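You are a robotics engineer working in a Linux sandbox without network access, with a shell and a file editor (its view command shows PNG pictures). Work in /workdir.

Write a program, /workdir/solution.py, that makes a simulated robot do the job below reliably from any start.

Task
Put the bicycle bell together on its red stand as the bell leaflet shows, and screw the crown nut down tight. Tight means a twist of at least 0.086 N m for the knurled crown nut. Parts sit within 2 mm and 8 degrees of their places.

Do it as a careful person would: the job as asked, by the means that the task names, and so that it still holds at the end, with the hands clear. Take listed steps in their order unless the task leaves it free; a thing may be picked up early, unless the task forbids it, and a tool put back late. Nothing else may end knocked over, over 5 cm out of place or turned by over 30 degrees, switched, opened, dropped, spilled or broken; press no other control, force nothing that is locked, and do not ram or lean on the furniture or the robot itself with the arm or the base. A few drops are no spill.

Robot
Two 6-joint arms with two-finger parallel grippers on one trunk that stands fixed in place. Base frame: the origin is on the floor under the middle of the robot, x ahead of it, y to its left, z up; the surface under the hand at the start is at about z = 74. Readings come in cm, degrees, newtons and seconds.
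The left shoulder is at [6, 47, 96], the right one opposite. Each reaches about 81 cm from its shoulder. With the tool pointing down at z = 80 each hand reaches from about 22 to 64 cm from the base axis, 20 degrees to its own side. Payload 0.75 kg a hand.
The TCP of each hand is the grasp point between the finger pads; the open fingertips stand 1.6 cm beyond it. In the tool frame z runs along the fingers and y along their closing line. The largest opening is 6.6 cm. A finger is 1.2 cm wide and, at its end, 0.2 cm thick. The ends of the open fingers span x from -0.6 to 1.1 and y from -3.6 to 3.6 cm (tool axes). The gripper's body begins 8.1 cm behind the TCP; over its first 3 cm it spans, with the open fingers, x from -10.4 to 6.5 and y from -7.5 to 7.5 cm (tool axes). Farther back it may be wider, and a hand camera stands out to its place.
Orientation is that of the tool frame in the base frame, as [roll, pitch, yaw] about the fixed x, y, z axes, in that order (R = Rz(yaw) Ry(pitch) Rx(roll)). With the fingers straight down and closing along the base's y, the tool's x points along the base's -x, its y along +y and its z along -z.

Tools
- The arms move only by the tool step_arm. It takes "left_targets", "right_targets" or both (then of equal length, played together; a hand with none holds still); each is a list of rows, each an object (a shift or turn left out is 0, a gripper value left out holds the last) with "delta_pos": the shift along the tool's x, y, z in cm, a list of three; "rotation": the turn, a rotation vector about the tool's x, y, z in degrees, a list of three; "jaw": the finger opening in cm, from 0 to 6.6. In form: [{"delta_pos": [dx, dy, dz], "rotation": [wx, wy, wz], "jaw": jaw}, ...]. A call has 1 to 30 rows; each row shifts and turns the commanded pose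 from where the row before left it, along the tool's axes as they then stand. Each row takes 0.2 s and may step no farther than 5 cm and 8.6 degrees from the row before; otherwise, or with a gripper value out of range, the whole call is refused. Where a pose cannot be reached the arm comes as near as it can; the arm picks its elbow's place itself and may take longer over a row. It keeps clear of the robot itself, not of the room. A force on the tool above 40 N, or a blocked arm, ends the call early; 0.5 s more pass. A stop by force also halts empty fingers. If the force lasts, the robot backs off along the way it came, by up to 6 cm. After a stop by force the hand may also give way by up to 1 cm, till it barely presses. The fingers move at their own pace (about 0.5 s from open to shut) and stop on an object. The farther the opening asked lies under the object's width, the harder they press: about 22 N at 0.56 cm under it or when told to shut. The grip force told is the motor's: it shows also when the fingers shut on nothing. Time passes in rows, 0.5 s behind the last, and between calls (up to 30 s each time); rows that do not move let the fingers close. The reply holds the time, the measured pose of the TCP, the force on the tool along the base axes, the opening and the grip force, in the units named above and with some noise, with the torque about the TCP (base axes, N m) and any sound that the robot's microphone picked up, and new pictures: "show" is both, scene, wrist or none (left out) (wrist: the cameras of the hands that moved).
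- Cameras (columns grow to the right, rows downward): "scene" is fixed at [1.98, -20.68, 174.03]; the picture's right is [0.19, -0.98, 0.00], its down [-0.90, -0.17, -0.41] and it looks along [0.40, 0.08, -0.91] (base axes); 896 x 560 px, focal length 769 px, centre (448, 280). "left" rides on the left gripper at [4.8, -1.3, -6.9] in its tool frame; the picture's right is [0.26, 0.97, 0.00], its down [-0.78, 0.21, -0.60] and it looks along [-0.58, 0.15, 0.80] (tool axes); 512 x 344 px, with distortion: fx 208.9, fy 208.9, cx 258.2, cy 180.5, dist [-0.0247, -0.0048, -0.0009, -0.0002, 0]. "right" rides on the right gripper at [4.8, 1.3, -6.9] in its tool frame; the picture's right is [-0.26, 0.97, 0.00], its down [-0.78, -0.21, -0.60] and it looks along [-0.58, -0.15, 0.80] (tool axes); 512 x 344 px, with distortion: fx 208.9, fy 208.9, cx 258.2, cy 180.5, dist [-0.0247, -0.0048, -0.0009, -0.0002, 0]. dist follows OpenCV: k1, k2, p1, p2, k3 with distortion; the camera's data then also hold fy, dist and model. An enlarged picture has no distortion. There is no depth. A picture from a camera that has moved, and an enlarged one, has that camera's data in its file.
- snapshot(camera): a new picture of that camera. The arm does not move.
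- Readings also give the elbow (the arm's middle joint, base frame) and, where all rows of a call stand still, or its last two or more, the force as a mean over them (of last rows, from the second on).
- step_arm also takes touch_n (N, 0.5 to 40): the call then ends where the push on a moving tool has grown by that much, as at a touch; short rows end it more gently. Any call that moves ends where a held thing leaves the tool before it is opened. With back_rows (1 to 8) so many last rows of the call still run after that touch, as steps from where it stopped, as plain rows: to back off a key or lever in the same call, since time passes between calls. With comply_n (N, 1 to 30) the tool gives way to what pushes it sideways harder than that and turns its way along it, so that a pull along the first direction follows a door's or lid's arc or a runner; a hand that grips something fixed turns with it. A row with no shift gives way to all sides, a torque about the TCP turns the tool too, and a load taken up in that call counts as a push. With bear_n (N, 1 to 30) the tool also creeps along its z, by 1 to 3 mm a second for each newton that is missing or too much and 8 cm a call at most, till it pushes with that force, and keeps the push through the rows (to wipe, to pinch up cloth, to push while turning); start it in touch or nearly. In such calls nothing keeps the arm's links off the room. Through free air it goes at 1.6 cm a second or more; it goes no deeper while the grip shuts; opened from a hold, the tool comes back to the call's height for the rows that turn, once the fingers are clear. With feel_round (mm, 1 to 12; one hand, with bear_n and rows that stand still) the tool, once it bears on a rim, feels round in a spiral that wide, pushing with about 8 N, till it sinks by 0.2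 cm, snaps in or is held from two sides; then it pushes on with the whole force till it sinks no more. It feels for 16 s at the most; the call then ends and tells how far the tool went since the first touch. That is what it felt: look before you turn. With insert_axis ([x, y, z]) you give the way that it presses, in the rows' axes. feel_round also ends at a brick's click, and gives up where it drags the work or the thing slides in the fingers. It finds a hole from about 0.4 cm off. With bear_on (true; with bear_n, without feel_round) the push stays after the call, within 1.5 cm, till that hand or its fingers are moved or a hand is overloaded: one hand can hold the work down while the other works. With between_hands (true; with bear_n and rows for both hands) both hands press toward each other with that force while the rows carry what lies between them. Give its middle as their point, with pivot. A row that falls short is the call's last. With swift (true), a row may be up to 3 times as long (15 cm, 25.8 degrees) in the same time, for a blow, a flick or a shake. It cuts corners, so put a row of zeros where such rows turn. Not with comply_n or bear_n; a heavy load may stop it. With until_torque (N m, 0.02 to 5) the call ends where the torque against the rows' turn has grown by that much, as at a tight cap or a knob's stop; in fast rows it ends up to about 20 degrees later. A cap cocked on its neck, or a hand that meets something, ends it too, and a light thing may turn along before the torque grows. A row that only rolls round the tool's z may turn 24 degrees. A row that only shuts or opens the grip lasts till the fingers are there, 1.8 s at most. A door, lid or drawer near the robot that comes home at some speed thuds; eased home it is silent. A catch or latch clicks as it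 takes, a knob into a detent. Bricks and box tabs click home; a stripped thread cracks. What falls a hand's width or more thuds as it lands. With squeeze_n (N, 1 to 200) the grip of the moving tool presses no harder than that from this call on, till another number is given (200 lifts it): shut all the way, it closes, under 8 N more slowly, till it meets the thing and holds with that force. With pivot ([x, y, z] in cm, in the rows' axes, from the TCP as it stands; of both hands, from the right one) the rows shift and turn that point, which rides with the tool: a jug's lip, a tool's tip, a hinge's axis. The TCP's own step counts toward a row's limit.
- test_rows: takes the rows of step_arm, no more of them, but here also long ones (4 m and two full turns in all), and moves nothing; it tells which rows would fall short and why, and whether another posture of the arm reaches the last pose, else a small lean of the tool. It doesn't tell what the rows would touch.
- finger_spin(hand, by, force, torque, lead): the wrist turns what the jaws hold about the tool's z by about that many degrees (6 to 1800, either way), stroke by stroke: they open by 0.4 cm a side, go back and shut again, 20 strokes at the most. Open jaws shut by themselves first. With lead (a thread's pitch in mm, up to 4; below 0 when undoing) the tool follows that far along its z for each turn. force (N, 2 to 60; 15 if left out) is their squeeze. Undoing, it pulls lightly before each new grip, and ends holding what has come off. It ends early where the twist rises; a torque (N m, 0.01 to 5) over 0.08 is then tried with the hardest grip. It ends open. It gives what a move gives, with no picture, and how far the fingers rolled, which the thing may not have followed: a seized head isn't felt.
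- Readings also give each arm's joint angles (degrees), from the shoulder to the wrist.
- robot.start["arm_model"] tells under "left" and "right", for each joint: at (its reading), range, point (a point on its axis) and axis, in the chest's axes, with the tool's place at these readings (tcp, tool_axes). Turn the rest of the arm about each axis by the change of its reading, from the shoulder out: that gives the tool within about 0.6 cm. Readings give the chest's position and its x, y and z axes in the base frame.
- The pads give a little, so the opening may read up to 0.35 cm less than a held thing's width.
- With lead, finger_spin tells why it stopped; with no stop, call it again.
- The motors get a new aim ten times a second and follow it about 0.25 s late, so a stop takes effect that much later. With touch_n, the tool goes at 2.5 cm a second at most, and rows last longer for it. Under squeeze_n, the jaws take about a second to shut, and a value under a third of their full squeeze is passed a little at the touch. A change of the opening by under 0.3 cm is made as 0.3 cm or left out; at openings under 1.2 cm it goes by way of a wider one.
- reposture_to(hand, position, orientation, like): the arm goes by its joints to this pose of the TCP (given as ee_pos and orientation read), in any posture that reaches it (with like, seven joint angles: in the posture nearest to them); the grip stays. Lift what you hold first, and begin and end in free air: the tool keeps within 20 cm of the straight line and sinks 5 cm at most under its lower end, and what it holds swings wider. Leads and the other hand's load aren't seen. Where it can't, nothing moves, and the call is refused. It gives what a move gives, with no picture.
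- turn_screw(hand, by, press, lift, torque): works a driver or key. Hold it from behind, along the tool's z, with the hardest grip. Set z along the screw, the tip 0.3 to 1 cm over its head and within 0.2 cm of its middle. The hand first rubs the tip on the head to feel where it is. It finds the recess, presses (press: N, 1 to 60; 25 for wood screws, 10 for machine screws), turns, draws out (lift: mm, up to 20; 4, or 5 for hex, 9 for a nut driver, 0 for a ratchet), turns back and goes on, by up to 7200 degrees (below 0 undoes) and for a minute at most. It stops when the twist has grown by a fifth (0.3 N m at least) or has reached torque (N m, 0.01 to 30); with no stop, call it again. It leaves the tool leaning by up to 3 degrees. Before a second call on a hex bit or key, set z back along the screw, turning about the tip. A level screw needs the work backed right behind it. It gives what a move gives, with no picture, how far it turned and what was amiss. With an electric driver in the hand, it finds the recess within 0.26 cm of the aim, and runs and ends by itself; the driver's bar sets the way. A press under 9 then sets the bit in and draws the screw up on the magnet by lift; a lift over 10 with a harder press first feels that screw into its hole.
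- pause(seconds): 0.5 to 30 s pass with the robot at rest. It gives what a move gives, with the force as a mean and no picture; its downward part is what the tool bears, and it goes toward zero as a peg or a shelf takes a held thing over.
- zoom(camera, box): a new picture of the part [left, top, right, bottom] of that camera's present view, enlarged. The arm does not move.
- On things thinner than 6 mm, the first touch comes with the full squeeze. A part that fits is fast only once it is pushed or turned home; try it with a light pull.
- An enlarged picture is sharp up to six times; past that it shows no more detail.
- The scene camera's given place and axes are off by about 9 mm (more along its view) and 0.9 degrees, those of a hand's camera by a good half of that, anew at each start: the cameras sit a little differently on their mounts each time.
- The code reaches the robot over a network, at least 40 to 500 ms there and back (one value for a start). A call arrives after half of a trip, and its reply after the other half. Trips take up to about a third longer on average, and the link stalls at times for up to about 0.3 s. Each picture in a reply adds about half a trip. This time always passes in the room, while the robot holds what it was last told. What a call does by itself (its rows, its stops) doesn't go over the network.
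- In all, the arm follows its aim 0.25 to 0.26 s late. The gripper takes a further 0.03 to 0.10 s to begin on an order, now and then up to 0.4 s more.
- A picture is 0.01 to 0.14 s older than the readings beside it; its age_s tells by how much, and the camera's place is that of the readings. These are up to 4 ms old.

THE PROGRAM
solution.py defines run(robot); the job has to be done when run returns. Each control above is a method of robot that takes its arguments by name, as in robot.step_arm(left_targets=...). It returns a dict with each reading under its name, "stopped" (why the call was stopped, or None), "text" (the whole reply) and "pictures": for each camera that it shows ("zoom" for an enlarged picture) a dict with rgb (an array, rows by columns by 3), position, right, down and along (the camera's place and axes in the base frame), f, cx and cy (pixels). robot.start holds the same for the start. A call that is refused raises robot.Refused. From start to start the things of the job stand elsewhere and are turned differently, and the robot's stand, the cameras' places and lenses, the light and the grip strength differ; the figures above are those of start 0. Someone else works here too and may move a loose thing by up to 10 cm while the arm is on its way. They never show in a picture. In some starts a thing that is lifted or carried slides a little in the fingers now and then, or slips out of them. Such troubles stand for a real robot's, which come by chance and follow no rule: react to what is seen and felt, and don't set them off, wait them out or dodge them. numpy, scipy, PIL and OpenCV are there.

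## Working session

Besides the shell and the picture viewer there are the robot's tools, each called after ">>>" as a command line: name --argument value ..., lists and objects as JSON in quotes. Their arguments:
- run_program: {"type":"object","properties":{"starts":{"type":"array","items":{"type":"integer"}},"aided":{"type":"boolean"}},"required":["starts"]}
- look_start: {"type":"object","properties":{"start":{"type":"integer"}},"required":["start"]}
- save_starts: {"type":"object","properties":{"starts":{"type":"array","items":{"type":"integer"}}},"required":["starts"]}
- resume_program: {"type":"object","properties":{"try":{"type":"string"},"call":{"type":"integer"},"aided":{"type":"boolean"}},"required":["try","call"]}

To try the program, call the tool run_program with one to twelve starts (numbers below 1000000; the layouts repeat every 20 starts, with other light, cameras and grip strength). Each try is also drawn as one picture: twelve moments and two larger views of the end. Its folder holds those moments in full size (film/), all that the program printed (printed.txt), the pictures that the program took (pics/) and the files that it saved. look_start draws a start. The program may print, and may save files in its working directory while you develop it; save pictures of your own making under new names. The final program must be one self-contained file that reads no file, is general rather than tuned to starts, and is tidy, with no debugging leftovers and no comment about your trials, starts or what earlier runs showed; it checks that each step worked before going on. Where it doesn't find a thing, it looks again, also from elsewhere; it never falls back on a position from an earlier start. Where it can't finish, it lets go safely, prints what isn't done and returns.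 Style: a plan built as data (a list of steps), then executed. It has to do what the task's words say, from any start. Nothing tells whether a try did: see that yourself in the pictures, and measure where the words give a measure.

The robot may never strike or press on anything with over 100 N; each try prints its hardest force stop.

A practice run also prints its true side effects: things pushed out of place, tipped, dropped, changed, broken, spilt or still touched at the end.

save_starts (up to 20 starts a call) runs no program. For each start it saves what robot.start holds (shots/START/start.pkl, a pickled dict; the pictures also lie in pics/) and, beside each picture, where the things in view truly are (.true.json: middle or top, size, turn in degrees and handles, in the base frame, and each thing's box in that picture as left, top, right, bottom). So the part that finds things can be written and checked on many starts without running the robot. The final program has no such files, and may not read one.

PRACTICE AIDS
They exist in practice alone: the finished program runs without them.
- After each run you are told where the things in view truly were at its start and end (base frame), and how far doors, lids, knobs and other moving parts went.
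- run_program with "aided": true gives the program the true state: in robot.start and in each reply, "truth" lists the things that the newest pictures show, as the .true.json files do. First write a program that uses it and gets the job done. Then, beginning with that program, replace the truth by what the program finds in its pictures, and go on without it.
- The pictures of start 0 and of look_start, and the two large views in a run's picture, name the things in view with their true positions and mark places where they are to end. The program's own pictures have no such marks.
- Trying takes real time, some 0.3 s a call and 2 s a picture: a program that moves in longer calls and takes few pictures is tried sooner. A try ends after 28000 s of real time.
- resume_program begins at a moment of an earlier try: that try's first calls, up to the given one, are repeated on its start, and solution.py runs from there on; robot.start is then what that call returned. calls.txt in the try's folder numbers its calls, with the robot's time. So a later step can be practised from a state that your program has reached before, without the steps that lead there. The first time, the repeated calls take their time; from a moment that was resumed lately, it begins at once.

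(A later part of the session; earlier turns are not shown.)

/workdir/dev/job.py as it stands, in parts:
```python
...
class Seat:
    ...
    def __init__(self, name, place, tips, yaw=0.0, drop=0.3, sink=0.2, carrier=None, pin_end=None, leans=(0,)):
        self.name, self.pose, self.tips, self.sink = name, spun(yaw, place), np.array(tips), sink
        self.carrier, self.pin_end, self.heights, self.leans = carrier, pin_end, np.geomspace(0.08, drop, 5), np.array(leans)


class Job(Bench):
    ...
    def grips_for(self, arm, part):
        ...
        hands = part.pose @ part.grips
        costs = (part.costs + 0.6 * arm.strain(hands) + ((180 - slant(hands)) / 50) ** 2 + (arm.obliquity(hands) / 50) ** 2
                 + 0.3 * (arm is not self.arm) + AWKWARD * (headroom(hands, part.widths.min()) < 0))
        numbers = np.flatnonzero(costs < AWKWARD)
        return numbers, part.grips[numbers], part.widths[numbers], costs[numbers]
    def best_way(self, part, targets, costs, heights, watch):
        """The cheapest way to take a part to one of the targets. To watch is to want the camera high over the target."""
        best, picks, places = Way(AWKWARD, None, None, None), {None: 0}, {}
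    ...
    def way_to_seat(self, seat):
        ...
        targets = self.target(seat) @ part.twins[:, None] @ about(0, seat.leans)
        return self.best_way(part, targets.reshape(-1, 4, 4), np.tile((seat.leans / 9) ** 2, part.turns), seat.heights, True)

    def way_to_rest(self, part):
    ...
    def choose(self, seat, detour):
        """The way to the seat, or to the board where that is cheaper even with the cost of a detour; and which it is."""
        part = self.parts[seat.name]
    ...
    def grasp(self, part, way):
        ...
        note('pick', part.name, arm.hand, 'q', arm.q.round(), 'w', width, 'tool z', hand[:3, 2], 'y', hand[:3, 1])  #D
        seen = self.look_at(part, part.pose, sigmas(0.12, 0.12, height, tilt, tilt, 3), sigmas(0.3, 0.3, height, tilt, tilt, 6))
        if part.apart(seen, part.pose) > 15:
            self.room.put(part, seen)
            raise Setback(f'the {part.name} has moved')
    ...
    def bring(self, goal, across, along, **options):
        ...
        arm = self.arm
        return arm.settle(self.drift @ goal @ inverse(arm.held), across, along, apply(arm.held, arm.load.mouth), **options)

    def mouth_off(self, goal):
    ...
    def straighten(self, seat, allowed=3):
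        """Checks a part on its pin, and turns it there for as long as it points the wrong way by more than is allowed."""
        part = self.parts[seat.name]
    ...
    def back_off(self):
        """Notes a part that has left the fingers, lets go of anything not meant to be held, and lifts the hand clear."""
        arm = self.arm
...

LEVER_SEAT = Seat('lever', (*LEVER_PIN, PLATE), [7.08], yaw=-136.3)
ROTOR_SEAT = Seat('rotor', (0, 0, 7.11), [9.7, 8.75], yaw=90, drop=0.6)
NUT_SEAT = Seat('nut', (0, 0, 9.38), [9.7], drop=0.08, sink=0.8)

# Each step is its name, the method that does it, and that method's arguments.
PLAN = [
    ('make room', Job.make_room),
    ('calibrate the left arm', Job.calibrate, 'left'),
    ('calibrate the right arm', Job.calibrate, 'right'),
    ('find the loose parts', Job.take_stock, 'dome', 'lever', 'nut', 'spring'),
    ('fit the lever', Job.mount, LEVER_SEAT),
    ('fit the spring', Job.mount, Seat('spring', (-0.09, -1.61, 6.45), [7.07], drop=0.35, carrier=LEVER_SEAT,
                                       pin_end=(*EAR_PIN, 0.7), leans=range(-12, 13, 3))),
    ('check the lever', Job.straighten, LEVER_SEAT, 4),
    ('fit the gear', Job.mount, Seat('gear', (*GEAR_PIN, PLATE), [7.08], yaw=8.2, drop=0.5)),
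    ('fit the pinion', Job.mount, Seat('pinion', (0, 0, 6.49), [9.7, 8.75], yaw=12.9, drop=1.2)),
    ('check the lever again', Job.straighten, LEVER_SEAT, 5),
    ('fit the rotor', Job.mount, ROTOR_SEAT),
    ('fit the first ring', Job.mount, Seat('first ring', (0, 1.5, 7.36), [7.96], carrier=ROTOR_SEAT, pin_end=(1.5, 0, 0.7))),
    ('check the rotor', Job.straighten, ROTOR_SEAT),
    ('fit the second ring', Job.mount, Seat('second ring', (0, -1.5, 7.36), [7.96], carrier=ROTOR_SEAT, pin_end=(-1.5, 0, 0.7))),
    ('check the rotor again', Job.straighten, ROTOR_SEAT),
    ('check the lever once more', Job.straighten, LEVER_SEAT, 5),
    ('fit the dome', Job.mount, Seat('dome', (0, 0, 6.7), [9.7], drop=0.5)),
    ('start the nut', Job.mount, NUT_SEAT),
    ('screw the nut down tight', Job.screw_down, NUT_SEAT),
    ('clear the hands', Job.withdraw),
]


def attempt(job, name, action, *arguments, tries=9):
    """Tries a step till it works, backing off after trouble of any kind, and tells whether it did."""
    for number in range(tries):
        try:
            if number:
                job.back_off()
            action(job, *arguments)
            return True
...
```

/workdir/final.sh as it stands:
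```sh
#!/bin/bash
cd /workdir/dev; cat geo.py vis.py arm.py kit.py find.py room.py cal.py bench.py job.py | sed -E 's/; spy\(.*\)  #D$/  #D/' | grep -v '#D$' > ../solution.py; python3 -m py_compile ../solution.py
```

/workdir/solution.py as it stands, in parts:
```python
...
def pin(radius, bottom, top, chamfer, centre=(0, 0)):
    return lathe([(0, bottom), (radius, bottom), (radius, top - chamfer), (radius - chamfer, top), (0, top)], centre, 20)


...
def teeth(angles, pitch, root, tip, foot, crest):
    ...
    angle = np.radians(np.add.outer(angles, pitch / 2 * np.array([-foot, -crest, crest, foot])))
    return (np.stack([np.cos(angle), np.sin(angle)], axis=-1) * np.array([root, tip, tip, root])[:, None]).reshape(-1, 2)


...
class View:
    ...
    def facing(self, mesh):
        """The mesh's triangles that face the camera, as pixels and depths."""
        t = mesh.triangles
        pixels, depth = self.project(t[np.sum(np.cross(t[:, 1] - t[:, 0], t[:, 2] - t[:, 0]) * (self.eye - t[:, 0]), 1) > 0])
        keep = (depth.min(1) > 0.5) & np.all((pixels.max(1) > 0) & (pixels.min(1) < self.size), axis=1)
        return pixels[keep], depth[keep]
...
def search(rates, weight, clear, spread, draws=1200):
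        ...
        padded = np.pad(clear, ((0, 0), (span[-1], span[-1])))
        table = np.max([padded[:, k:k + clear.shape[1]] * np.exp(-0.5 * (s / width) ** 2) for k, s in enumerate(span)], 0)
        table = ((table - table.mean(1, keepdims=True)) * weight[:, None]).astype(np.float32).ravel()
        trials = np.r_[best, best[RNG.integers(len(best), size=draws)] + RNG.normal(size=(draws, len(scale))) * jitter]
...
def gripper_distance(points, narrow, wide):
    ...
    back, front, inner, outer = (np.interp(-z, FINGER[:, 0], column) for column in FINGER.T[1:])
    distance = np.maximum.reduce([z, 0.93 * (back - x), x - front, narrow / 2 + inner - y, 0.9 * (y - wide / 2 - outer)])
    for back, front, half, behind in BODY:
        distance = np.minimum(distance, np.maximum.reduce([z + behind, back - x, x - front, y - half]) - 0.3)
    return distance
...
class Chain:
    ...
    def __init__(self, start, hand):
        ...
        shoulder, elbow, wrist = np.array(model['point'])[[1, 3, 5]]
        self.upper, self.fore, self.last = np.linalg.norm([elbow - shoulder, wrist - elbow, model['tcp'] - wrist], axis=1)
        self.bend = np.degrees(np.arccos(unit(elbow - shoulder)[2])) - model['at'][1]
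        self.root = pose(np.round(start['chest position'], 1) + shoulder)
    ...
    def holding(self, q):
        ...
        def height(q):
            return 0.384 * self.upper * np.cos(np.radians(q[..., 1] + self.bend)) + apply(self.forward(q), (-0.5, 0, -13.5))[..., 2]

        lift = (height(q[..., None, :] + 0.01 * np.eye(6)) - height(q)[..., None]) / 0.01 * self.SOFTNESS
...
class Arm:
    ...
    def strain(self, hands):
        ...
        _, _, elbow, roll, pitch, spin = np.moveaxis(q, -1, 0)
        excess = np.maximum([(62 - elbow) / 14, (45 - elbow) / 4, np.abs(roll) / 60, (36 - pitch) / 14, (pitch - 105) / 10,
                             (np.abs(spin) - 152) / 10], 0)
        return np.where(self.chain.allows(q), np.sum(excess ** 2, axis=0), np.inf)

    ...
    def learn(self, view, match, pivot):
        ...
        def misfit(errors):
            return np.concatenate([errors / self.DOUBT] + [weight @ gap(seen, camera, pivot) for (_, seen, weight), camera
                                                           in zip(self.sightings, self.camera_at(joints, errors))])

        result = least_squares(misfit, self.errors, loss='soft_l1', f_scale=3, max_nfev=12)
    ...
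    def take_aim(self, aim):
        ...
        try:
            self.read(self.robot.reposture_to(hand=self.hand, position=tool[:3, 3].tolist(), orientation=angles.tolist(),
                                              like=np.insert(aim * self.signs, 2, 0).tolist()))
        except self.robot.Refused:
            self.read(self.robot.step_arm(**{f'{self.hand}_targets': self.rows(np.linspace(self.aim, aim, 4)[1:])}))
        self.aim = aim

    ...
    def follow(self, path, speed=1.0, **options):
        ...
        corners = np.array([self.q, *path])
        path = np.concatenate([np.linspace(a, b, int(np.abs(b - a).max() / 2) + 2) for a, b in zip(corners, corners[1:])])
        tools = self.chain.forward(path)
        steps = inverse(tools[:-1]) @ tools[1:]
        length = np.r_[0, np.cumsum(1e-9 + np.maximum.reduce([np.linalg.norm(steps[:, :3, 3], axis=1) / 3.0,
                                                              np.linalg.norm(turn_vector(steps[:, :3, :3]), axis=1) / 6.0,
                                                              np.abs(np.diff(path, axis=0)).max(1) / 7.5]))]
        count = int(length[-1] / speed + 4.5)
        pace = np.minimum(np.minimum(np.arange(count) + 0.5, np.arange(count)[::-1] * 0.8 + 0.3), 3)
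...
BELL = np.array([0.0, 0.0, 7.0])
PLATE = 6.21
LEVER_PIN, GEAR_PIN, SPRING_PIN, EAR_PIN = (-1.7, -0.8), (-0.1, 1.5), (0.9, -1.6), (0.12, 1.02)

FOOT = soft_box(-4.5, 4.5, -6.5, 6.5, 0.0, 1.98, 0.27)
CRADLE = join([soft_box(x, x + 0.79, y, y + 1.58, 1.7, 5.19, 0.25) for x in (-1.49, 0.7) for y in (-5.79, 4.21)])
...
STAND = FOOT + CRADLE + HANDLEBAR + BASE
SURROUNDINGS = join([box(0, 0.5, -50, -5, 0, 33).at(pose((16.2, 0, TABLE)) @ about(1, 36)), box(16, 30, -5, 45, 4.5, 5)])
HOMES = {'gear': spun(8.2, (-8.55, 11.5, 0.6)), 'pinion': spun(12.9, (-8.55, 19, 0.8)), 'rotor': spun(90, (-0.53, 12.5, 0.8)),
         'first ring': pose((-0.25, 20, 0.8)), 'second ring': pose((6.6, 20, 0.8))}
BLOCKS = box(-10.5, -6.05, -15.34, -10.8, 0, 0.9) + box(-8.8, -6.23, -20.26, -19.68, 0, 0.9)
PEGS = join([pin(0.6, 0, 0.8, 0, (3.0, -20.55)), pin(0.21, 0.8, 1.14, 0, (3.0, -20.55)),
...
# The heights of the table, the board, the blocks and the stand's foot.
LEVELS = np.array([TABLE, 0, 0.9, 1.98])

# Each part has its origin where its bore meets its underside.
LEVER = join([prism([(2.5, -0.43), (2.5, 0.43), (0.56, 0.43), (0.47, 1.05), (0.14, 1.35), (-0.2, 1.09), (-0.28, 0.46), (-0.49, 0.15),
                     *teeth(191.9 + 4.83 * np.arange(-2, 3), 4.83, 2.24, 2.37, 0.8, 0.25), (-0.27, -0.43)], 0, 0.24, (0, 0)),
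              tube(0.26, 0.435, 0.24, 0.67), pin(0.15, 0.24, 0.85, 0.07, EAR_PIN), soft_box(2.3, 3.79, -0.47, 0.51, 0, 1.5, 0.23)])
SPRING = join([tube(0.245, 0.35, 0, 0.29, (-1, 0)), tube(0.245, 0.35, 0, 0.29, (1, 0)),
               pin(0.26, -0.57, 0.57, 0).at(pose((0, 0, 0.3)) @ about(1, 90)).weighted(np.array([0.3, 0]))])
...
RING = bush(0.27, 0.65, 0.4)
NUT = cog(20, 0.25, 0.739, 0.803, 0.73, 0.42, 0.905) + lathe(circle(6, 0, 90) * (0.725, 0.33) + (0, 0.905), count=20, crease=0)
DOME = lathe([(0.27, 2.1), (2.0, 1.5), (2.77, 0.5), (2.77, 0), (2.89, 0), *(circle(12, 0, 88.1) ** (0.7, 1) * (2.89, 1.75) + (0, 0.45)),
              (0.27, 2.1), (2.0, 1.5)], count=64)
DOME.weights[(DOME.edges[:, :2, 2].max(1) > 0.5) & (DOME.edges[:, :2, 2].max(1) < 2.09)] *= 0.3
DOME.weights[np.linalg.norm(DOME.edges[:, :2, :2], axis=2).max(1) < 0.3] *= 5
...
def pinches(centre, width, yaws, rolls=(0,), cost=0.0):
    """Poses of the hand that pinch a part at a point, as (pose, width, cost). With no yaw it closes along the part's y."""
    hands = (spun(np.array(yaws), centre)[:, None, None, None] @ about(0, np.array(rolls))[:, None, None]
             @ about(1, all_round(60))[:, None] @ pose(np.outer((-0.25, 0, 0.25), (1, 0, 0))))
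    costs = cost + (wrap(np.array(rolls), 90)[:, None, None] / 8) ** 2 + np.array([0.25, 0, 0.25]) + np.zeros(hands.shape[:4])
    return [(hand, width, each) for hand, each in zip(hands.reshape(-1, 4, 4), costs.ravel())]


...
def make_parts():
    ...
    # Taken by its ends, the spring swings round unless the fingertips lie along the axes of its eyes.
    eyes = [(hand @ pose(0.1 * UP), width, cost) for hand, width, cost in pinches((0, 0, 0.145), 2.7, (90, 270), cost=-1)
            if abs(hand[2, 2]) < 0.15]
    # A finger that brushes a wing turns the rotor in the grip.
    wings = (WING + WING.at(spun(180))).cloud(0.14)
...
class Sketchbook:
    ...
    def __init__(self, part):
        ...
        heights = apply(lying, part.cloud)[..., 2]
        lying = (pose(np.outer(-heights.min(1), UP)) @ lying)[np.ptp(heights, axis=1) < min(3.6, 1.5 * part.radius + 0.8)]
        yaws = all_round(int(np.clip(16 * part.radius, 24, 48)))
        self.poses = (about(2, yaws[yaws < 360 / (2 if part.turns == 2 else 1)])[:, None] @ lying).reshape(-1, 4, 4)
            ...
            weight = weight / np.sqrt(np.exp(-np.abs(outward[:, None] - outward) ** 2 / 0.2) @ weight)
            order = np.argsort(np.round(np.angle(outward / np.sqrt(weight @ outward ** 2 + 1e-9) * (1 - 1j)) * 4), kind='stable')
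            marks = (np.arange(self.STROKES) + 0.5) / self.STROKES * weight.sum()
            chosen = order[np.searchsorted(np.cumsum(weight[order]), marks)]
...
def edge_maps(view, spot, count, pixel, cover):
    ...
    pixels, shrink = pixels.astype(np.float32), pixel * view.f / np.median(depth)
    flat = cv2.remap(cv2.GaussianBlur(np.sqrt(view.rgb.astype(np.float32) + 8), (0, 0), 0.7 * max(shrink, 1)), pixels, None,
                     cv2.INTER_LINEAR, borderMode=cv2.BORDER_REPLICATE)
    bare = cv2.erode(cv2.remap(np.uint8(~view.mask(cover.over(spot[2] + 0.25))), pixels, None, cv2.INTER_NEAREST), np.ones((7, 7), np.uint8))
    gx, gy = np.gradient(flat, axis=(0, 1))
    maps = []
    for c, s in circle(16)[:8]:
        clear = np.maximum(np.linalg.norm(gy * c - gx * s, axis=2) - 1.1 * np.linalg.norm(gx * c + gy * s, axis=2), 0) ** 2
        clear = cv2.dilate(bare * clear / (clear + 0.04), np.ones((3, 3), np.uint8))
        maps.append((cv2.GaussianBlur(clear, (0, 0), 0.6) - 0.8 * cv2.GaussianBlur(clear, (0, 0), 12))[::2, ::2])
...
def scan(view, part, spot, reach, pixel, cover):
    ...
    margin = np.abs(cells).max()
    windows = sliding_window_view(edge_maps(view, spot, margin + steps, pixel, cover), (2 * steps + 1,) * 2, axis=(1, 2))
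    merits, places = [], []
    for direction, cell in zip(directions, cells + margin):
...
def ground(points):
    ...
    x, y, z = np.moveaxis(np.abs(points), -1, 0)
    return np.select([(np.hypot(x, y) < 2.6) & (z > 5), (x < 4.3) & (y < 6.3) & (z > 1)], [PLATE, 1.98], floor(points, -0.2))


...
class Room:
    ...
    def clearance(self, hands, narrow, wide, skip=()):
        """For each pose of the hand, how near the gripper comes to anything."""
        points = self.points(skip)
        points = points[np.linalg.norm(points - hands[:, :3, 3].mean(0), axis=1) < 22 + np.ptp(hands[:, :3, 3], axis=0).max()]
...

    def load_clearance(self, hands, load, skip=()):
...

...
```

```bash
cd /workdir && export OMP_NUM_THREADS=1 OPENBLAS_NUM_THREADS=1; cp -r dev dev_036; cat > /tmp/e4.py <<'E'
import sys; sys.path.insert(0,'/workdir')
from ed import sub
sub('geo',"""    return lathe([(0, bottom), (radius, bottom), (radius, top - chamfer), (radius - chamfer, top), (0, top)], centre, 20)
""","""    profile = [(0, bottom), (radius, bottom), (radius, top - chamfer), (radius - chamfer, top), (0, top)]
    return lathe(profile, centre, 20)
""")
sub('geo',"""    return (np.stack([np.cos(angle), np.sin(angle)], axis=-1) * np.array([root, tip, tip, root])[:, None]).reshape(-1, 2)
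""","""    radius = np.array([root, tip, tip, root])
    return np.stack([radius * np.cos(angle), radius * np.sin(angle)], axis=-1).reshape(-1, 2)
""")
sub('vis',"""        t = mesh.triangles
        pixels, depth = self.project(t[np.sum(np.cross(t[:, 1] - t[:, 0], t[:, 2] - t[:, 0]) * (self.eye - t[:, 0]), 1) > 0])
""","""        a, b, c = mesh.triangles.transpose(1, 0, 2)
        pixels, depth = self.project(mesh.triangles[np.sum(np.cross(b - a, c - a) * (self.eye - a), 1) > 0])
""")
sub('vis',"""        table = np.max([padded[:, k:k + clear.shape[1]] * np.exp(-0.5 * (s / width) ** 2) for k, s in enumerate(span)], 0)
""","""        table = np.max([padded[:, k:k + clear.shape[1]] * np.exp(-0.5 * (offset / width) ** 2)
                        for k, offset in enumerate(span)], 0)
""")
sub('arm',"""    distance = np.maximum.reduce([z, 0.93 * (back - x), x - front, narrow / 2 + inner - y, 0.9 * (y - wide / 2 - outer)])
""","""    distance = np.maximum.reduce([z, 0.93 * (back - x), x - front,
                                  narrow / 2 + inner - y, 0.9 * (y - wide / 2 - outer)])
""")
sub('arm',"""        self.upper, self.fore, self.last = np.linalg.norm([elbow - shoulder, wrist - elbow, model['tcp'] - wrist], axis=1)
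""","""        links = np.diff([shoulder, elbow, wrist, model['tcp']], axis=0)
        self.upper, self.fore, self.last = np.linalg.norm(links, axis=1)
""")
sub('arm',"""            return 0.384 * self.upper * np.cos(np.radians(q[..., 1] + self.bend)) + apply(self.forward(q), (-0.5, 0, -13.5))[..., 2]
""","""            elbow = self.upper * np.cos(np.radians(q[..., 1] + self.bend))
            return 0.384 * elbow + apply(self.forward(q), (-0.5, 0, -13.5))[..., 2]
""")
sub('arm',"""        excess = np.maximum([(62 - elbow) / 14, (45 - elbow) / 4, np.abs(roll) / 60, (36 - pitch) / 14, (pitch - 105) / 10,
                             (np.abs(spin) - 152) / 10], 0)
""","""        excess = np.maximum([(62 - elbow) / 14, (45 - elbow) / 4, np.abs(roll) / 60, (36 - pitch) / 14,
                             (pitch - 105) / 10, (np.abs(spin) - 152) / 10], 0)
""")
sub('arm',"""            return np.concatenate([errors / self.DOUBT] + [weight @ gap(seen, camera, pivot) for (_, seen, weight), camera
                                                           in zip(self.sightings, self.camera_at(joints, errors))])
""","""            pairs = zip(self.sightings, self.camera_at(joints, errors))
            return np.concatenate([errors / self.DOUBT]
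                                  + [weight @ gap(seen, camera, pivot) for (_, seen, weight), camera in pairs])
""")
sub('arm',"""            self.read(self.robot.reposture_to(hand=self.hand, position=tool[:3, 3].tolist(), orientation=angles.tolist(),
                                              like=np.insert(aim * self.signs, 2, 0).tolist()))
""","""            reply = self.robot.reposture_to(hand=self.hand, position=tool[:3, 3].tolist(), orientation=angles.tolist(),
                                            like=np.insert(aim * self.signs, 2, 0).tolist())
""")
sub('arm',"""            self.read(self.robot.step_arm(**{f'{self.hand}_targets': self.rows(np.linspace(self.aim, aim, 4)[1:])}))
""","""            reply = self.robot.step_arm(**{f'{self.hand}_targets': self.rows(np.linspace(self.aim, aim, 4)[1:])})
        self.read(reply)
""")
sub('arm',"""        path = np.concatenate([np.linspace(a, b, int(np.abs(b - a).max() / 2) + 2) for a, b in zip(corners, corners[1:])])
""","""        path = np.concatenate([np.linspace(a, b, int(np.abs(b - a).max() / 2) + 2)
                               for a, b in zip(corners, corners[1:])])
""")
sub('arm',"""        length = np.r_[0, np.cumsum(1e-9 + np.maximum.reduce([np.linalg.norm(steps[:, :3, 3], axis=1) / 3.0,
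                                                              np.linalg.norm(turn_vector(steps[:, :3, :3]), axis=1) / 6.0,
                                                              np.abs(np.diff(path, axis=0)).max(1) / 7.5]))]
""","""        strides = np.maximum.reduce([np.linalg.norm(steps[:, :3, 3], axis=1) / 3.0,
                                     np.linalg.norm(turn_vector(steps[:, :3, :3]), axis=1) / 6.0,
                                     np.abs(np.diff(path, axis=0)).max(1) / 7.5])
        length = np.r_[0, np.cumsum(1e-9 + strides)]
""")
sub('kit',"""SURROUNDINGS = join([box(0, 0.5, -50, -5, 0, 33).at(pose((16.2, 0, TABLE)) @ about(1, 36)), box(16, 30, -5, 45, 4.5, 5)])
HOMES = {'gear': spun(8.2, (-8.55, 11.5, 0.6)), 'pinion': spun(12.9, (-8.55, 19, 0.8)), 'rotor': spun(90, (-0.53, 12.5, 0.8)),
         'first ring': pose((-0.25, 20, 0.8)), 'second ring': pose((6.6, 20, 0.8))}
""","""# Room left for the leaflet and whatever else stands behind the board.
SURROUNDINGS = box(0, 0.5, -50, -5, 0, 33).at(pose((16.2, 0, TABLE)) @ about(1, 36)) + box(16, 30, -5, 45, 4.5, 5)
# The board has a peg for each of these parts. The camera looks for them there first.
HOMES = {'gear': spun(8.2, (-8.55, 11.5, 0.6)), 'pinion': spun(12.9, (-8.55, 19, 0.8)),
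         'rotor': spun(90, (-0.53, 12.5, 0.8)), 'first ring': pose((-0.25, 20, 0.8)), 'second ring': pose((6.6, 20, 0.8))}
""".replace("         'rotor': spun(90, (-0.53, 12.5, 0.8)), 'first ring'","         'rotor': spun(90, (-0.53, 12.5, 0.8)),\n         'first ring'"))
sub('kit',"""LEVER = join([prism([(2.5, -0.43), (2.5, 0.43), (0.56, 0.43), (0.47, 1.05), (0.14, 1.35), (-0.2, 1.09), (-0.28, 0.46), (-0.49, 0.15),
                     *teeth(191.9 + 4.83 * np.arange(-2, 3), 4.83, 2.24, 2.37, 0.8, 0.25), (-0.27, -0.43)], 0, 0.24, (0, 0)),
              tube(0.26, 0.435, 0.24, 0.67), pin(0.15, 0.24, 0.85, 0.07, EAR_PIN), soft_box(2.3, 3.79, -0.47, 0.51, 0, 1.5, 0.23)])
""","""LEVER_OUTLINE = [(2.5, -0.43), (2.5, 0.43), (0.56, 0.43), (0.47, 1.05), (0.14, 1.35), (-0.2, 1.09), (-0.28, 0.46),
                 (-0.49, 0.15), *teeth(191.9 + 4.83 * np.arange(-2, 3), 4.83, 2.24, 2.37, 0.8, 0.25), (-0.27, -0.43)]
LEVER = join([prism(LEVER_OUTLINE, 0, 0.24, (0, 0)), tube(0.26, 0.435, 0.24, 0.67),
              pin(0.15, 0.24, 0.85, 0.07, EAR_PIN), soft_box(2.3, 3.79, -0.47, 0.51, 0, 1.5, 0.23)])
""")
sub('kit',"""NUT = cog(20, 0.25, 0.739, 0.803, 0.73, 0.42, 0.905) + lathe(circle(6, 0, 90) * (0.725, 0.33) + (0, 0.905), count=20, crease=0)
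DOME = lathe([(0.27, 2.1), (2.0, 1.5), (2.77, 0.5), (2.77, 0), (2.89, 0), *(circle(12, 0, 88.1) ** (0.7, 1) * (2.89, 1.75) + (0, 0.45)),
              (0.27, 2.1), (2.0, 1.5)], count=64)
""","""NUT = join([cog(20, 0.25, 0.739, 0.803, 0.73, 0.42, 0.905),
            lathe(circle(6, 0, 90) * (0.725, 0.33) + (0, 0.905), count=20, crease=0)])
DOME = lathe([(0.27, 2.1), (2.0, 1.5), (2.77, 0.5), (2.77, 0), (2.89, 0),
              *(circle(12, 0, 88.1) ** (0.7, 1) * (2.89, 1.75) + (0, 0.45)), (0.27, 2.1), (2.0, 1.5)], count=64)
# The dome mirrors its surroundings, so its outline counts for less than its rim and its hole.
""")
sub('kit','''    """Poses of the hand that pinch a part at a point, as (pose, width, cost). With no yaw it closes along the part's y."""
''','''    """Grips on a part at a point, as (pose of the hand, width, cost). With no yaw the jaws close along the part's y."""
''')
sub('kit',"""    costs = cost + (wrap(np.array(rolls), 90)[:, None, None] / 8) ** 2 + np.array([0.25, 0, 0.25]) + np.zeros(hands.shape[:4])
""","""    costs = cost + (wrap(np.array(rolls), 90)[:, None, None] / 8) ** 2 + np.array([0.25, 0, 0.25])
    costs = np.broadcast_to(costs, hands.shape[:4])
""")
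sub('kit',"""    eyes = [(hand @ pose(0.1 * UP), width, cost) for hand, width, cost in pinches((0, 0, 0.145), 2.7, (90, 270), cost=-1)
            if abs(hand[2, 2]) < 0.15]
""","""    eyes = [(hand @ pose(0.1 * UP), width, cost)
            for hand, width, cost in pinches((0, 0, 0.145), 2.7, (90, 270), cost=-1) if abs(hand[2, 2]) < 0.15]
""")
sub('find',"""        lying = (pose(np.outer(-heights.min(1), UP)) @ lying)[np.ptp(heights, axis=1) < min(3.6, 1.5 * part.radius + 0.8)]
""","""        stable = np.ptp(heights, axis=1) < min(3.6, 1.5 * part.radius + 0.8)
        lying = (pose(np.outer(-heights.min(1), UP)) @ lying)[stable]
""")
sub('find',"""            order = np.argsort(np.round(np.angle(outward / np.sqrt(weight @ outward ** 2 + 1e-9) * (1 - 1j)) * 4), kind='stable')
""","""            bearing = np.angle(outward / np.sqrt(weight @ outward ** 2 + 1e-9) * (1 - 1j))
            order = np.argsort(np.round(4 * bearing), kind='stable')
""")
sub('find',"""    flat = cv2.remap(cv2.GaussianBlur(np.sqrt(view.rgb.astype(np.float32) + 8), (0, 0), 0.7 * max(shrink, 1)), pixels, None,
                     cv2.INTER_LINEAR, borderMode=cv2.BORDER_REPLICATE)
    bare = cv2.erode(cv2.remap(np.uint8(~view.mask(cover.over(spot[2] + 0.25))), pixels, None, cv2.INTER_NEAREST), np.ones((7, 7), np.uint8))
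""","""    smooth = cv2.GaussianBlur(np.sqrt(view.rgb.astype(np.float32) + 8), (0, 0), 0.7 * max(shrink, 1))
    flat = cv2.remap(smooth, pixels, None, cv2.INTER_LINEAR, borderMode=cv2.BORDER_REPLICATE)
    bare = cv2.remap(np.uint8(~view.mask(cover.over(spot[2] + 0.25))), pixels, None, cv2.INTER_NEAREST)
    bare = cv2.erode(bare, np.ones((7, 7), np.uint8))
""")
sub('find',"""        clear = np.maximum(np.linalg.norm(gy * c - gx * s, axis=2) - 1.1 * np.linalg.norm(gx * c + gy * s, axis=2), 0) ** 2
""","""        across, along = np.linalg.norm(gy * c - gx * s, axis=2), np.linalg.norm(gx * c + gy * s, axis=2)
        clear = np.maximum(across - 1.1 * along, 0) ** 2
""")
sub('find',"""    windows = sliding_window_view(edge_maps(view, spot, margin + steps, pixel, cover), (2 * steps + 1,) * 2, axis=(1, 2))
""","""    maps = edge_maps(view, spot, margin + steps, pixel, cover)
    windows = sliding_window_view(maps, (2 * steps + 1,) * 2, axis=(1, 2))
""")
sub('room',"""    return np.select([(np.hypot(x, y) < 2.6) & (z > 5), (x < 4.3) & (y < 6.3) & (z > 1)], [PLATE, 1.98], floor(points, -0.2))
""","""    over_base, over_foot = (np.hypot(x, y) < 2.6) & (z > 5), (x < 4.3) & (y < 6.3) & (z > 1)
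    return np.select([over_base, over_foot], [PLATE, FOOT_TOP], floor(points, -0.2))
""")
sub('kit',"PLATE = 6.21\n","FOOT_TOP, PLATE = 1.98, 6.21\n")
sub('kit',"6.5, 0.0, 1.98, 0.27)","6.5, 0.0, FOOT_TOP, 0.27)")
sub('kit',"LEVELS = np.array([TABLE, 0, 0.9, 1.98])","LEVELS = np.array([TABLE, 0, 0.9, FOOT_TOP])")
sub('bench',"(x, y, 1.98) for x","(x, y, FOOT_TOP) for x")
sub('room',"""        points = self.points(skip)
        points = points[np.linalg.norm(points - hands[:, :3, 3].mean(0), axis=1) < 22 + np.ptp(hands[:, :3, 3], axis=0).max()]
        return np.minimum(headroom(hands, wide), gripper_distance(apply(inverse(hands), points), narrow, wide).min(1, initial=9))
""","""        points, places = self.points(skip), hands[:, :3, 3]
        points = points[np.linalg.norm(points - places.mean(0), axis=1) < 22 + np.ptp(places, axis=0).max()]
        distances = gripper_distance(apply(inverse(hands), points), narrow, wide)
        return np.minimum(headroom(hands, wide), distances.min(1, initial=9))
""")
sub('room',"""            count = int(np.abs(ends[1][-1] - ends[0][-1]).max() / 4) + 6
            path = np.r_[ends[0], np.linspace(ends[0][-1], ends[1][-1], count), ends[1][::-1], arm.joints_for(goal)[None]]
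""","""            up, down = ends[0], ends[1][::-1]
            across = np.linspace(up[-1], down[0], int(np.abs(down[0] - up[-1]).max() / 4) + 6)
            path = np.r_[up, across, down, arm.joints_for(goal)[None]]
""")
sub('room',"""            away = np.minimum(*(np.linalg.norm(hands[:, :3, 3] - end[:3, 3], axis=1) + least
                                for end, least in ((start, min(room[0], 0.4) - 0.2), (goal, min(room[-1], 0.4) - 0.2))))
""","""            away = np.minimum(*(np.linalg.norm(hands[:, :3, 3] - end[:3, 3], axis=1) + min(there, 0.4) - 0.2
                                for end, there in ((start, room[0]), (goal, room[-1]))))
""")
sub('cal',"""STAND_VIEWS = ((25, 0, 70, 0), (22, 0, 50, -50), (21, 25, 75, -110), (20, 0, 75, -160), (20, -25, 60, -60), (19, 0, 35, 20),
               (19, 25, 65, 70),""","""STAND_VIEWS = ((25, 0, 70, 0), (22, 0, 50, -50), (21, 25, 75, -110), (20, 0, 75, -160), (20, -25, 60, -60),
               (19, 0, 35, 20), (19, 25, 65, 70),""")
sub('cal',"""        goal = room.vantage(arm, BELL - 2 * UP, distance, lambda _, q: np.linalg.norm((q[:, 3:] - wish) * (1, 1, 0.5), axis=1), 3)
""","""        goal = room.vantage(arm, BELL - 2 * UP, distance,
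                            lambda _, q: np.linalg.norm((q[:, 3:] - wish) * (1, 1, 0.5), axis=1), margin=3)
""")
sub('cal',"""        room.go(arm, room.vantage(arm, np.array([-3.0, y * arm.side, 0]), 17, lambda sight, q: np.abs(q[:, 5]) / 200 - sight[:, 2]))
""","""        spot = np.array([-3.0, y * arm.side, 0])
        room.go(arm, room.vantage(arm, spot, 17, lambda sight, q: np.abs(q[:, 5]) / 200 - sight[:, 2]))
""")
sub('bench','''        """Brings a camera to look at a point, at about this angle from the vertical and unlike another line of sight."""
''','''        """Brings a camera to look at a point, at about this angle from the vertical and unlike a line of sight."""
''')
sub('bench',"""        return (unit(sight)[2] > 0.8 and 20 < np.linalg.norm(sight) < 36 and view.inside(view.project(points)[0], 25).all()
""","""        return (unit(sight)[2] > 0.8 and 20 < np.linalg.norm(sight) < 36
                and view.inside(view.project(points)[0], 25).all()
""")
sub('bench',"""            upright = [spun(heading(guess), apply(guess, part.middle)) @ pose(-part.middle) for guess in guesses if slant(guess) < 25]
""","""            upright = [spun(heading(guess), apply(guess, part.middle)) @ pose(-part.middle)
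                       for guess in guesses if slant(guess) < 25]
""")
sub('bench',"""        everywhere = cells((-16, -8, 0, 8, 13), range(-44, 37, 8))
        for spots in (np.r_[near, ON_STAND] if np.linalg.norm(part.spot[:2]) < 10 else near, np.r_[everywhere, ON_STAND]):
""","""        if np.linalg.norm(part.spot[:2]) < 10:
            near = np.r_[near, ON_STAND]
        everywhere = np.r_[cells((-16, -8, 0, 8, 13), range(-44, 37, 8)), ON_STAND]
        for spots in (near, everywhere):
""")
sub('bench',"""            cover = self.cover(view)
            match = refit(view, STAND, pose(), arm.doubt(arm.q, BELL) + 2 * WOBBLE, sigmas(0.4, 0.4, 0, 0, 0, 2), cover, BELL)
""","""            cover, usual = self.cover(view), arm.doubt(arm.q, BELL) + 2 * WOBBLE
            match = refit(view, STAND, pose(), usual, sigmas(0.4, 0.4, 0, 0, 0, 2), cover, BELL)
""")
sub('job',"""        self.carrier, self.pin_end, self.heights, self.leans = carrier, pin_end, np.geomspace(0.08, drop, 5), np.array(leans)
""","""        self.carrier, self.pin_end = carrier, pin_end
        self.heights, self.leans = np.geomspace(0.08, drop, 5), np.array(leans)
""")
sub('job',"""        costs = (part.costs + 0.6 * arm.strain(hands) + ((180 - slant(hands)) / 50) ** 2 + (arm.obliquity(hands) / 50) ** 2
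                 + 0.3 * (arm is not self.arm) + AWKWARD * (headroom(hands, part.widths.min()) < 0))
""","""        costs = (part.costs + 0.6 * arm.strain(hands) + 0.3 * (arm is not self.arm)
                 + ((180 - slant(hands)) / 50) ** 2 + (arm.obliquity(hands) / 50) ** 2
                 + AWKWARD * (headroom(hands, part.widths.min()) < 0))
""")
sub('job','''To watch is to want the camera high over the target."""''','''To watch is to want the camera right over it."""''')
sub('job',"""        return self.best_way(part, targets.reshape(-1, 4, 4), np.tile((seat.leans / 9) ** 2, part.turns), seat.heights, True)
""","""        costs = np.tile((seat.leans / 9) ** 2, part.turns)
        return self.best_way(part, targets.reshape(-1, 4, 4), costs, seat.heights, True)
""")
sub('job','''        """The way to the seat, or to the board where that is cheaper even with the cost of a detour; and which it is."""''','''        """The way to the seat, or to the board if that is cheaper even with the cost of a detour; and which it is."""''')
sub('job',"""        seen = self.look_at(part, part.pose, sigmas(0.12, 0.12, height, tilt, tilt, 3), sigmas(0.3, 0.3, height, tilt, tilt, 6))
""","""        seen = self.look_at(part, part.pose, sigmas(0.12, 0.12, height, tilt, tilt, 3),
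                            sigmas(0.3, 0.3, height, tilt, tilt, 6))
""")
sub('job',"""        return arm.settle(self.drift @ goal @ inverse(arm.held), across, along, apply(arm.held, arm.load.mouth), **options)
""","""        hand, mouth = self.drift @ goal @ inverse(arm.held), apply(arm.held, arm.load.mouth)
        return arm.settle(hand, across, along, mouth, **options)
""")
sub('job','''        """Checks a part on its pin, and turns it there for as long as it points the wrong way by more than is allowed."""''','''        """Checks a part on its pin, and turns it there for as long as it points off by more than is allowed."""''')
sub('job','''        """Notes a part that has left the fingers, lets go of anything not meant to be held, and lifts the hand clear."""''','''        """Notes a part that has left the fingers, lets go of what isn't meant to be held, and lifts the hand clear."""''')
old=open('/workdir/dev/job.py').read()
i=old.index("LEVER_SEAT = Seat("); j=old.index("def attempt(")
sub('job',old[i:j],'''LEVER_SEAT = Seat('lever', (*LEVER_PIN, PLATE), [7.08], yaw=-136.3)
SPRING_SEAT = Seat('spring', (-0.09, -1.61, 6.45), [7.07], drop=0.35, carrier=LEVER_SEAT, pin_end=(*EAR_PIN, 0.7),
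                   leans=range(-12, 13, 3))
GEAR_SEAT = Seat('gear', (*GEAR_PIN, PLATE), [7.08], yaw=8.2, drop=0.5)
PINION_SEAT = Seat('pinion', (0, 0, 6.49), [9.7, 8.75], yaw=12.9, drop=1.2)
ROTOR_SEAT = Seat('rotor', (0, 0, 7.11), [9.7, 8.75], yaw=90, drop=0.6)
FIRST_RING_SEAT = Seat('first ring', (0, 1.5, 7.36), [7.96], carrier=ROTOR_SEAT, pin_end=(1.5, 0, 0.7))
SECOND_RING_SEAT = Seat('second ring', (0, -1.5, 7.36), [7.96], carrier=ROTOR_SEAT, pin_end=(-1.5, 0, 0.7))
DOME_SEAT = Seat('dome', (0, 0, 6.7), [9.7], drop=0.5)
NUT_SEAT = Seat('nut', (0, 0, 9.38), [9.7], drop=0.08, sink=0.8)

# Each step is its name, the method that does it, and that method's arguments.
PLAN = [
    ('make room', Job.make_room),
    ('calibrate the left arm', Job.calibrate, 'left'),
    ('calibrate the right arm', Job.calibrate, 'right'),
    ('find the loose parts', Job.take_stock, 'dome', 'lever', 'nut', 'spring'),
    ('fit the lever', Job.mount, LEVER_SEAT),
    ('fit the spring', Job.mount, SPRING_SEAT),
    ('check the lever', Job.straighten, LEVER_SEAT, 4),
    ('fit the gear', Job.mount, GEAR_SEAT),
    ('fit the pinion', Job.mount, PINION_SEAT),
    ('check the lever again', Job.straighten, LEVER_SEAT, 5),
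    ('fit the rotor', Job.mount, ROTOR_SEAT),
    ('fit the first ring', Job.mount, FIRST_RING_SEAT),
    ('check the rotor', Job.straighten, ROTOR_SEAT),
    ('fit the second ring', Job.mount, SECOND_RING_SEAT),
    ('check the rotor again', Job.straighten, ROTOR_SEAT),
    ('check the lever once more', Job.straighten, LEVER_SEAT, 5),
    ('fit the dome', Job.mount, DOME_SEAT),
    ('start the nut', Job.mount, NUT_SEAT),
    ('screw the nut down tight', Job.screw_down, NUT_SEAT),
    ('clear the hands', Job.withdraw),
]


''')
E
python3 /tmp/e4.py; ./final.sh; awk 'length>120' solution.py; cat > unused.py <<'E'
import ast,re,collections
src=open('/workdir/solution.py').read(); t=ast.parse(src)
loads=collections.Counter(n.id for n in ast.walk(t) if isinstance(n,ast.Name) and isinstance(n.ctx,ast.Load))
attrs=collections.Counter(n.attr for n in ast.walk(t) if isinstance(n,ast.Attribute) and isinstance(n.ctx,ast.Load))
for n in ast.walk(t):
    if isinstance(n,(ast.FunctionDef,ast.ClassDef)) and not loads[n.name] and not attrs[n.name] and not n.name.startswith('__'): print('unused def',n.name)
    if isinstance(n,ast.Attribute) and isinstance(n.ctx,ast.Store) and not attrs[n.attr]: print('unused attr',n.attr)
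    if isinstance(n,(ast.Import,ast.ImportFrom)):
        for a in n.names:
            if not loads[(a.asname or a.name).split('.')[0]]: print('unused import',a.name)
    if isinstance(n,ast.FunctionDef):
        L={x.id for x in ast.walk(n) if isinstance(x,ast.Name) and isinstance(x.ctx,ast.Load)}
        for x in ast.walk(n):
            if isinstance(x,ast.Name) and isinstance(x.ctx,ast.Store) and x.id not in L and x.id!='_': print('unused var',n.name,x.id)
            if isinstance(x,ast.arg) and x.arg not in L and x.arg not in('self','_'): print('unused arg',n.name,x.arg)
for n in t.body:
    if isinstance(n,ast.Assign):
        for x in ast.walk(n):
            if isinstance(x,ast.Name) and isinstance(x.ctx,ast.Store) and not loads[x.id]: print('unused global',x.id)
import builtins
defs={n.id for n in ast.walk(t) if isinstance(n,ast.Name) and isinstance(n.ctx,ast.Store)}|{n.name for n in ast.walk(t) if isinstance(n,(ast.FunctionDef,ast.ClassDef,ast.ExceptHandler))}|{n.arg for n in ast.walk(t) if isinstance(n,ast.arg)}|{(a.asname or a.name) for n in ast.walk(t) if isinstance(n,(ast.Import,ast.ImportFrom)) for a in n.names}
print('undefined',[k for k in loads if k not in defs and not hasattr(builtins,k)])
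E
python3 unused.py; ./build.sh arm kit find room cal bench job; python3 fake.py all 0 14 | cut -c1-150
```

```text
unused import ConvexHull
unused arg find_stand room
unused def run
undefined []
start 0 [44. -4.]
   lever       seat 1.8 r w 1.49 pick [ 27  49  75 -24  67 -57] place [40 44 70 26 70 76] obl 8 tilt 24 roll 0 left 0 [0.32 0.08] [-2. -1.] 0.1s
   spring      seat 4.1 r w 0.52 pick [35 46 77 10 57 45] place [42 48 60 14 69 37] obl 21 tilt 13 roll 12 left 6 [0.67 0.08] [-0. -2.] 1.9s
   gear        seat 1.5 l w 1.87 pick [-45  53  65 -19  78 -47] place [ -47   51   57  -20   56 -128] obl 7 tilt 24 roll 0 left 0 [0.51 0.08] [-0.  2.
   pinion      seat 2.3 l w 1.32 pick [-50  49  73   6  82  12] place [ -48   54   51  -19   58 -131] obl 7 tilt 24 roll 0 left 0 [0.73 0.08] [0. 0.] 
   rotor       seat 1.1 l w 1.35 pick [ -39   40   91  -28   35 -117] place [ -49   50   56  -15   54 -141] obl 7 tilt 24 roll 0 left 0 [0.32 0.08] [0
   first ring  seat 1.9 l w 1.3 pick [-29  46  78 -26  65 -61] place [ -47   50   57  -20   57 -128] obl 7 tilt 24 roll 0 left 0 [0.84 0.08] [0. 2.] 1
   second ring seat 3.0 l w 1.3 pick [-46  48  78  37  53  81] place [ -48   53   53  -25   54 -126] obl 7 tilt 30 roll 0 left 0 [0.84 0.11] [-0. -2.]
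   dome        seat 9.9 l w 5.78 pick [-44  63  45  -3  48   8] place [-52  50  57  -4  49  10] obl 51 tilt 24 roll 0 left 0 [0.32 0.08] [0. 0.] 0.7s
   nut         seat 1.1 l w 1.6 pick [ -35   47   77  -20   36 -137] place [ -50   47   58  -11   53 -153] obl 7 tilt 24 roll 0 left 0 [0.32 0.08] [0.
start 14 [39. -9.]
   lever       seat 1.9 r w 1.49 pick [ 66  55  60 -15  77 -50] place [41 30 93 21 59 76] obl 12 tilt 17 roll 0 left 0 [0.32 0.08] [-2. -1.] 0.1s
   spring      seat 3.7 r w 0.52 pick [ 27  29 117 -16  50 -47] place [39 41 75 21 73 29] obl 10 tilt 21 roll 12 left 6 [0.68 0.08] [-0. -2.] 1.0s
   gear        seat 1.6 l w 1.87 pick [-51  57  58 -26  82 -51] place [ -53   49   62  -24   47 -130] obl 7 tilt 30 roll 0 left 0 [0.49 0.08] [-0.  2.
   pinion      seat 2.2 r w 1.32 pick [ 64  56  57  10  52 149] place [ 54  50  56 -11  88 -35] obl 12 tilt 17 roll 0 left 0 [0.7  0.08] [0. 0.] 1.3s
   rotor       seat 1.5 l w 1.35 pick [ -45   40   93  -42   32 -102] place [ -54   51   56  -23   50 -132] obl 7 tilt 30 roll 0 left 0 [0.32 0.08] [0
   first ring  seat 2.1 l w 1.3 pick [-35  46  82 -34  63 -61] place [ -53   49   62  -24   47 -130] obl 7 tilt 30 roll 0 left 0 [0.84 0.08] [0. 2.] 0
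   second ring seat 3.3 l w 1.3 pick [-54  49  76  36  58  76] place [ -55   55   49  -21   53 -135] obl 7 tilt 30 roll 0 left 0 [0.84 0.11] [-0. -2.]
   dome        seat 1.7 r w 5.78 pick [18 42 87  1 69  2] place [  52   28   97  -11   39 -151] obl 12 tilt 17 roll 0 left 0 [0.32 0.08] [0. 0.] 0.8s
   nut         REST 7.9 r w 1.6 pick [ 42  49  74 -22  39  52] place [ 63  57  61  -9  96 -14] obl 11 tilt 36 roll 0 left 29 [0.32 0.08] [-11.  -2.] 1
   nut         seat 1.3 r w 1.6 pick [ 62  44  83  -6  71 -15] place [ 45  25  96  12  43 146] obl 12 tilt 17 roll 0 left 0 [0.32 0.08] [0. 0.] 1.7s
```

```bash
cd /workdir && ls && ls dev && cat build.sh final.sh && grep -n "ConvexHull" dev/*.py | head && grep -n "find_stand" dev/*.py | head
```

```text
__pycache__
a1.py
a2.py
a3.py
a4.py
a5.py
a6.py
a7.py
allplan.sh
an1.py
an10.py
an11.py
an12.py
an2.py
an3.py
an4.py
an5.py
an6.py
an7.py
an8.py
an9.py
ba0.py
build.sh
cal0.py
crop.py
dev
dev_029
dev_033
dev_035
dev_036
dev_old5
ed.py
f2.py
f3.py
fake.py
final.sh
fing.pkl
fing0.py
fing1.py
fs.py
lv.py
lv2.py
m.py
mont.py
nutlog.sh
pics
plot.py
raw.py
runs
s1.py
s2.py
s3.py
s4.py
s5.py
s6.py
sh.py
shape.py
shots
sidx.py
solution.py
st1.py
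st2.py
stand.pkl
stand0.py
stand1.py
stand2.pkl
stand2.py
start0
sw.py
t0.py
t1.py
t2.py
t3.py
t4.py
t5.py
t6.py
tools.py
unused.py
arm.py
bench.py
cal.py
dbg.py
e1.py
e10.py
e11.py
e12.py
e13.py
e14.py
e15.py
e16.py
e17.py
e18.py
e19.py
e2.py
e20.py
e21.py
e22.py
e3.py
e4.py
e5.py
e6.py
e7.py
e8.py
e9.py
ex.py
find.py
geo.py
job.py
kin.py
kit.py
lib0.py
res.py
room.py
vis.py
#!/bin/bash
# usage: build.sh module...   (geo vis dbg are always first)
cd /workdir/dev; cat geo.py vis.py dbg.py $(for m in "$@"; do echo $m.py; done) > ../solution.py; python3 -m py_compile ../solution.py
#!/bin/bash
cd /workdir/dev; cat geo.py vis.py arm.py kit.py find.py room.py cal.py bench.py job.py | sed -E 's/; spy\(.*\)  #D$/  #D/' | grep -v '#D$' > ../solution.py; python3 -m py_compile ../solution.py
dev/geo.py:15:from scipy.spatial import ConvexHull, cKDTree
dev/cal.py:27:def find_stand(arm, room):
dev/cal.py:51:    find_stand(arm, room)
```

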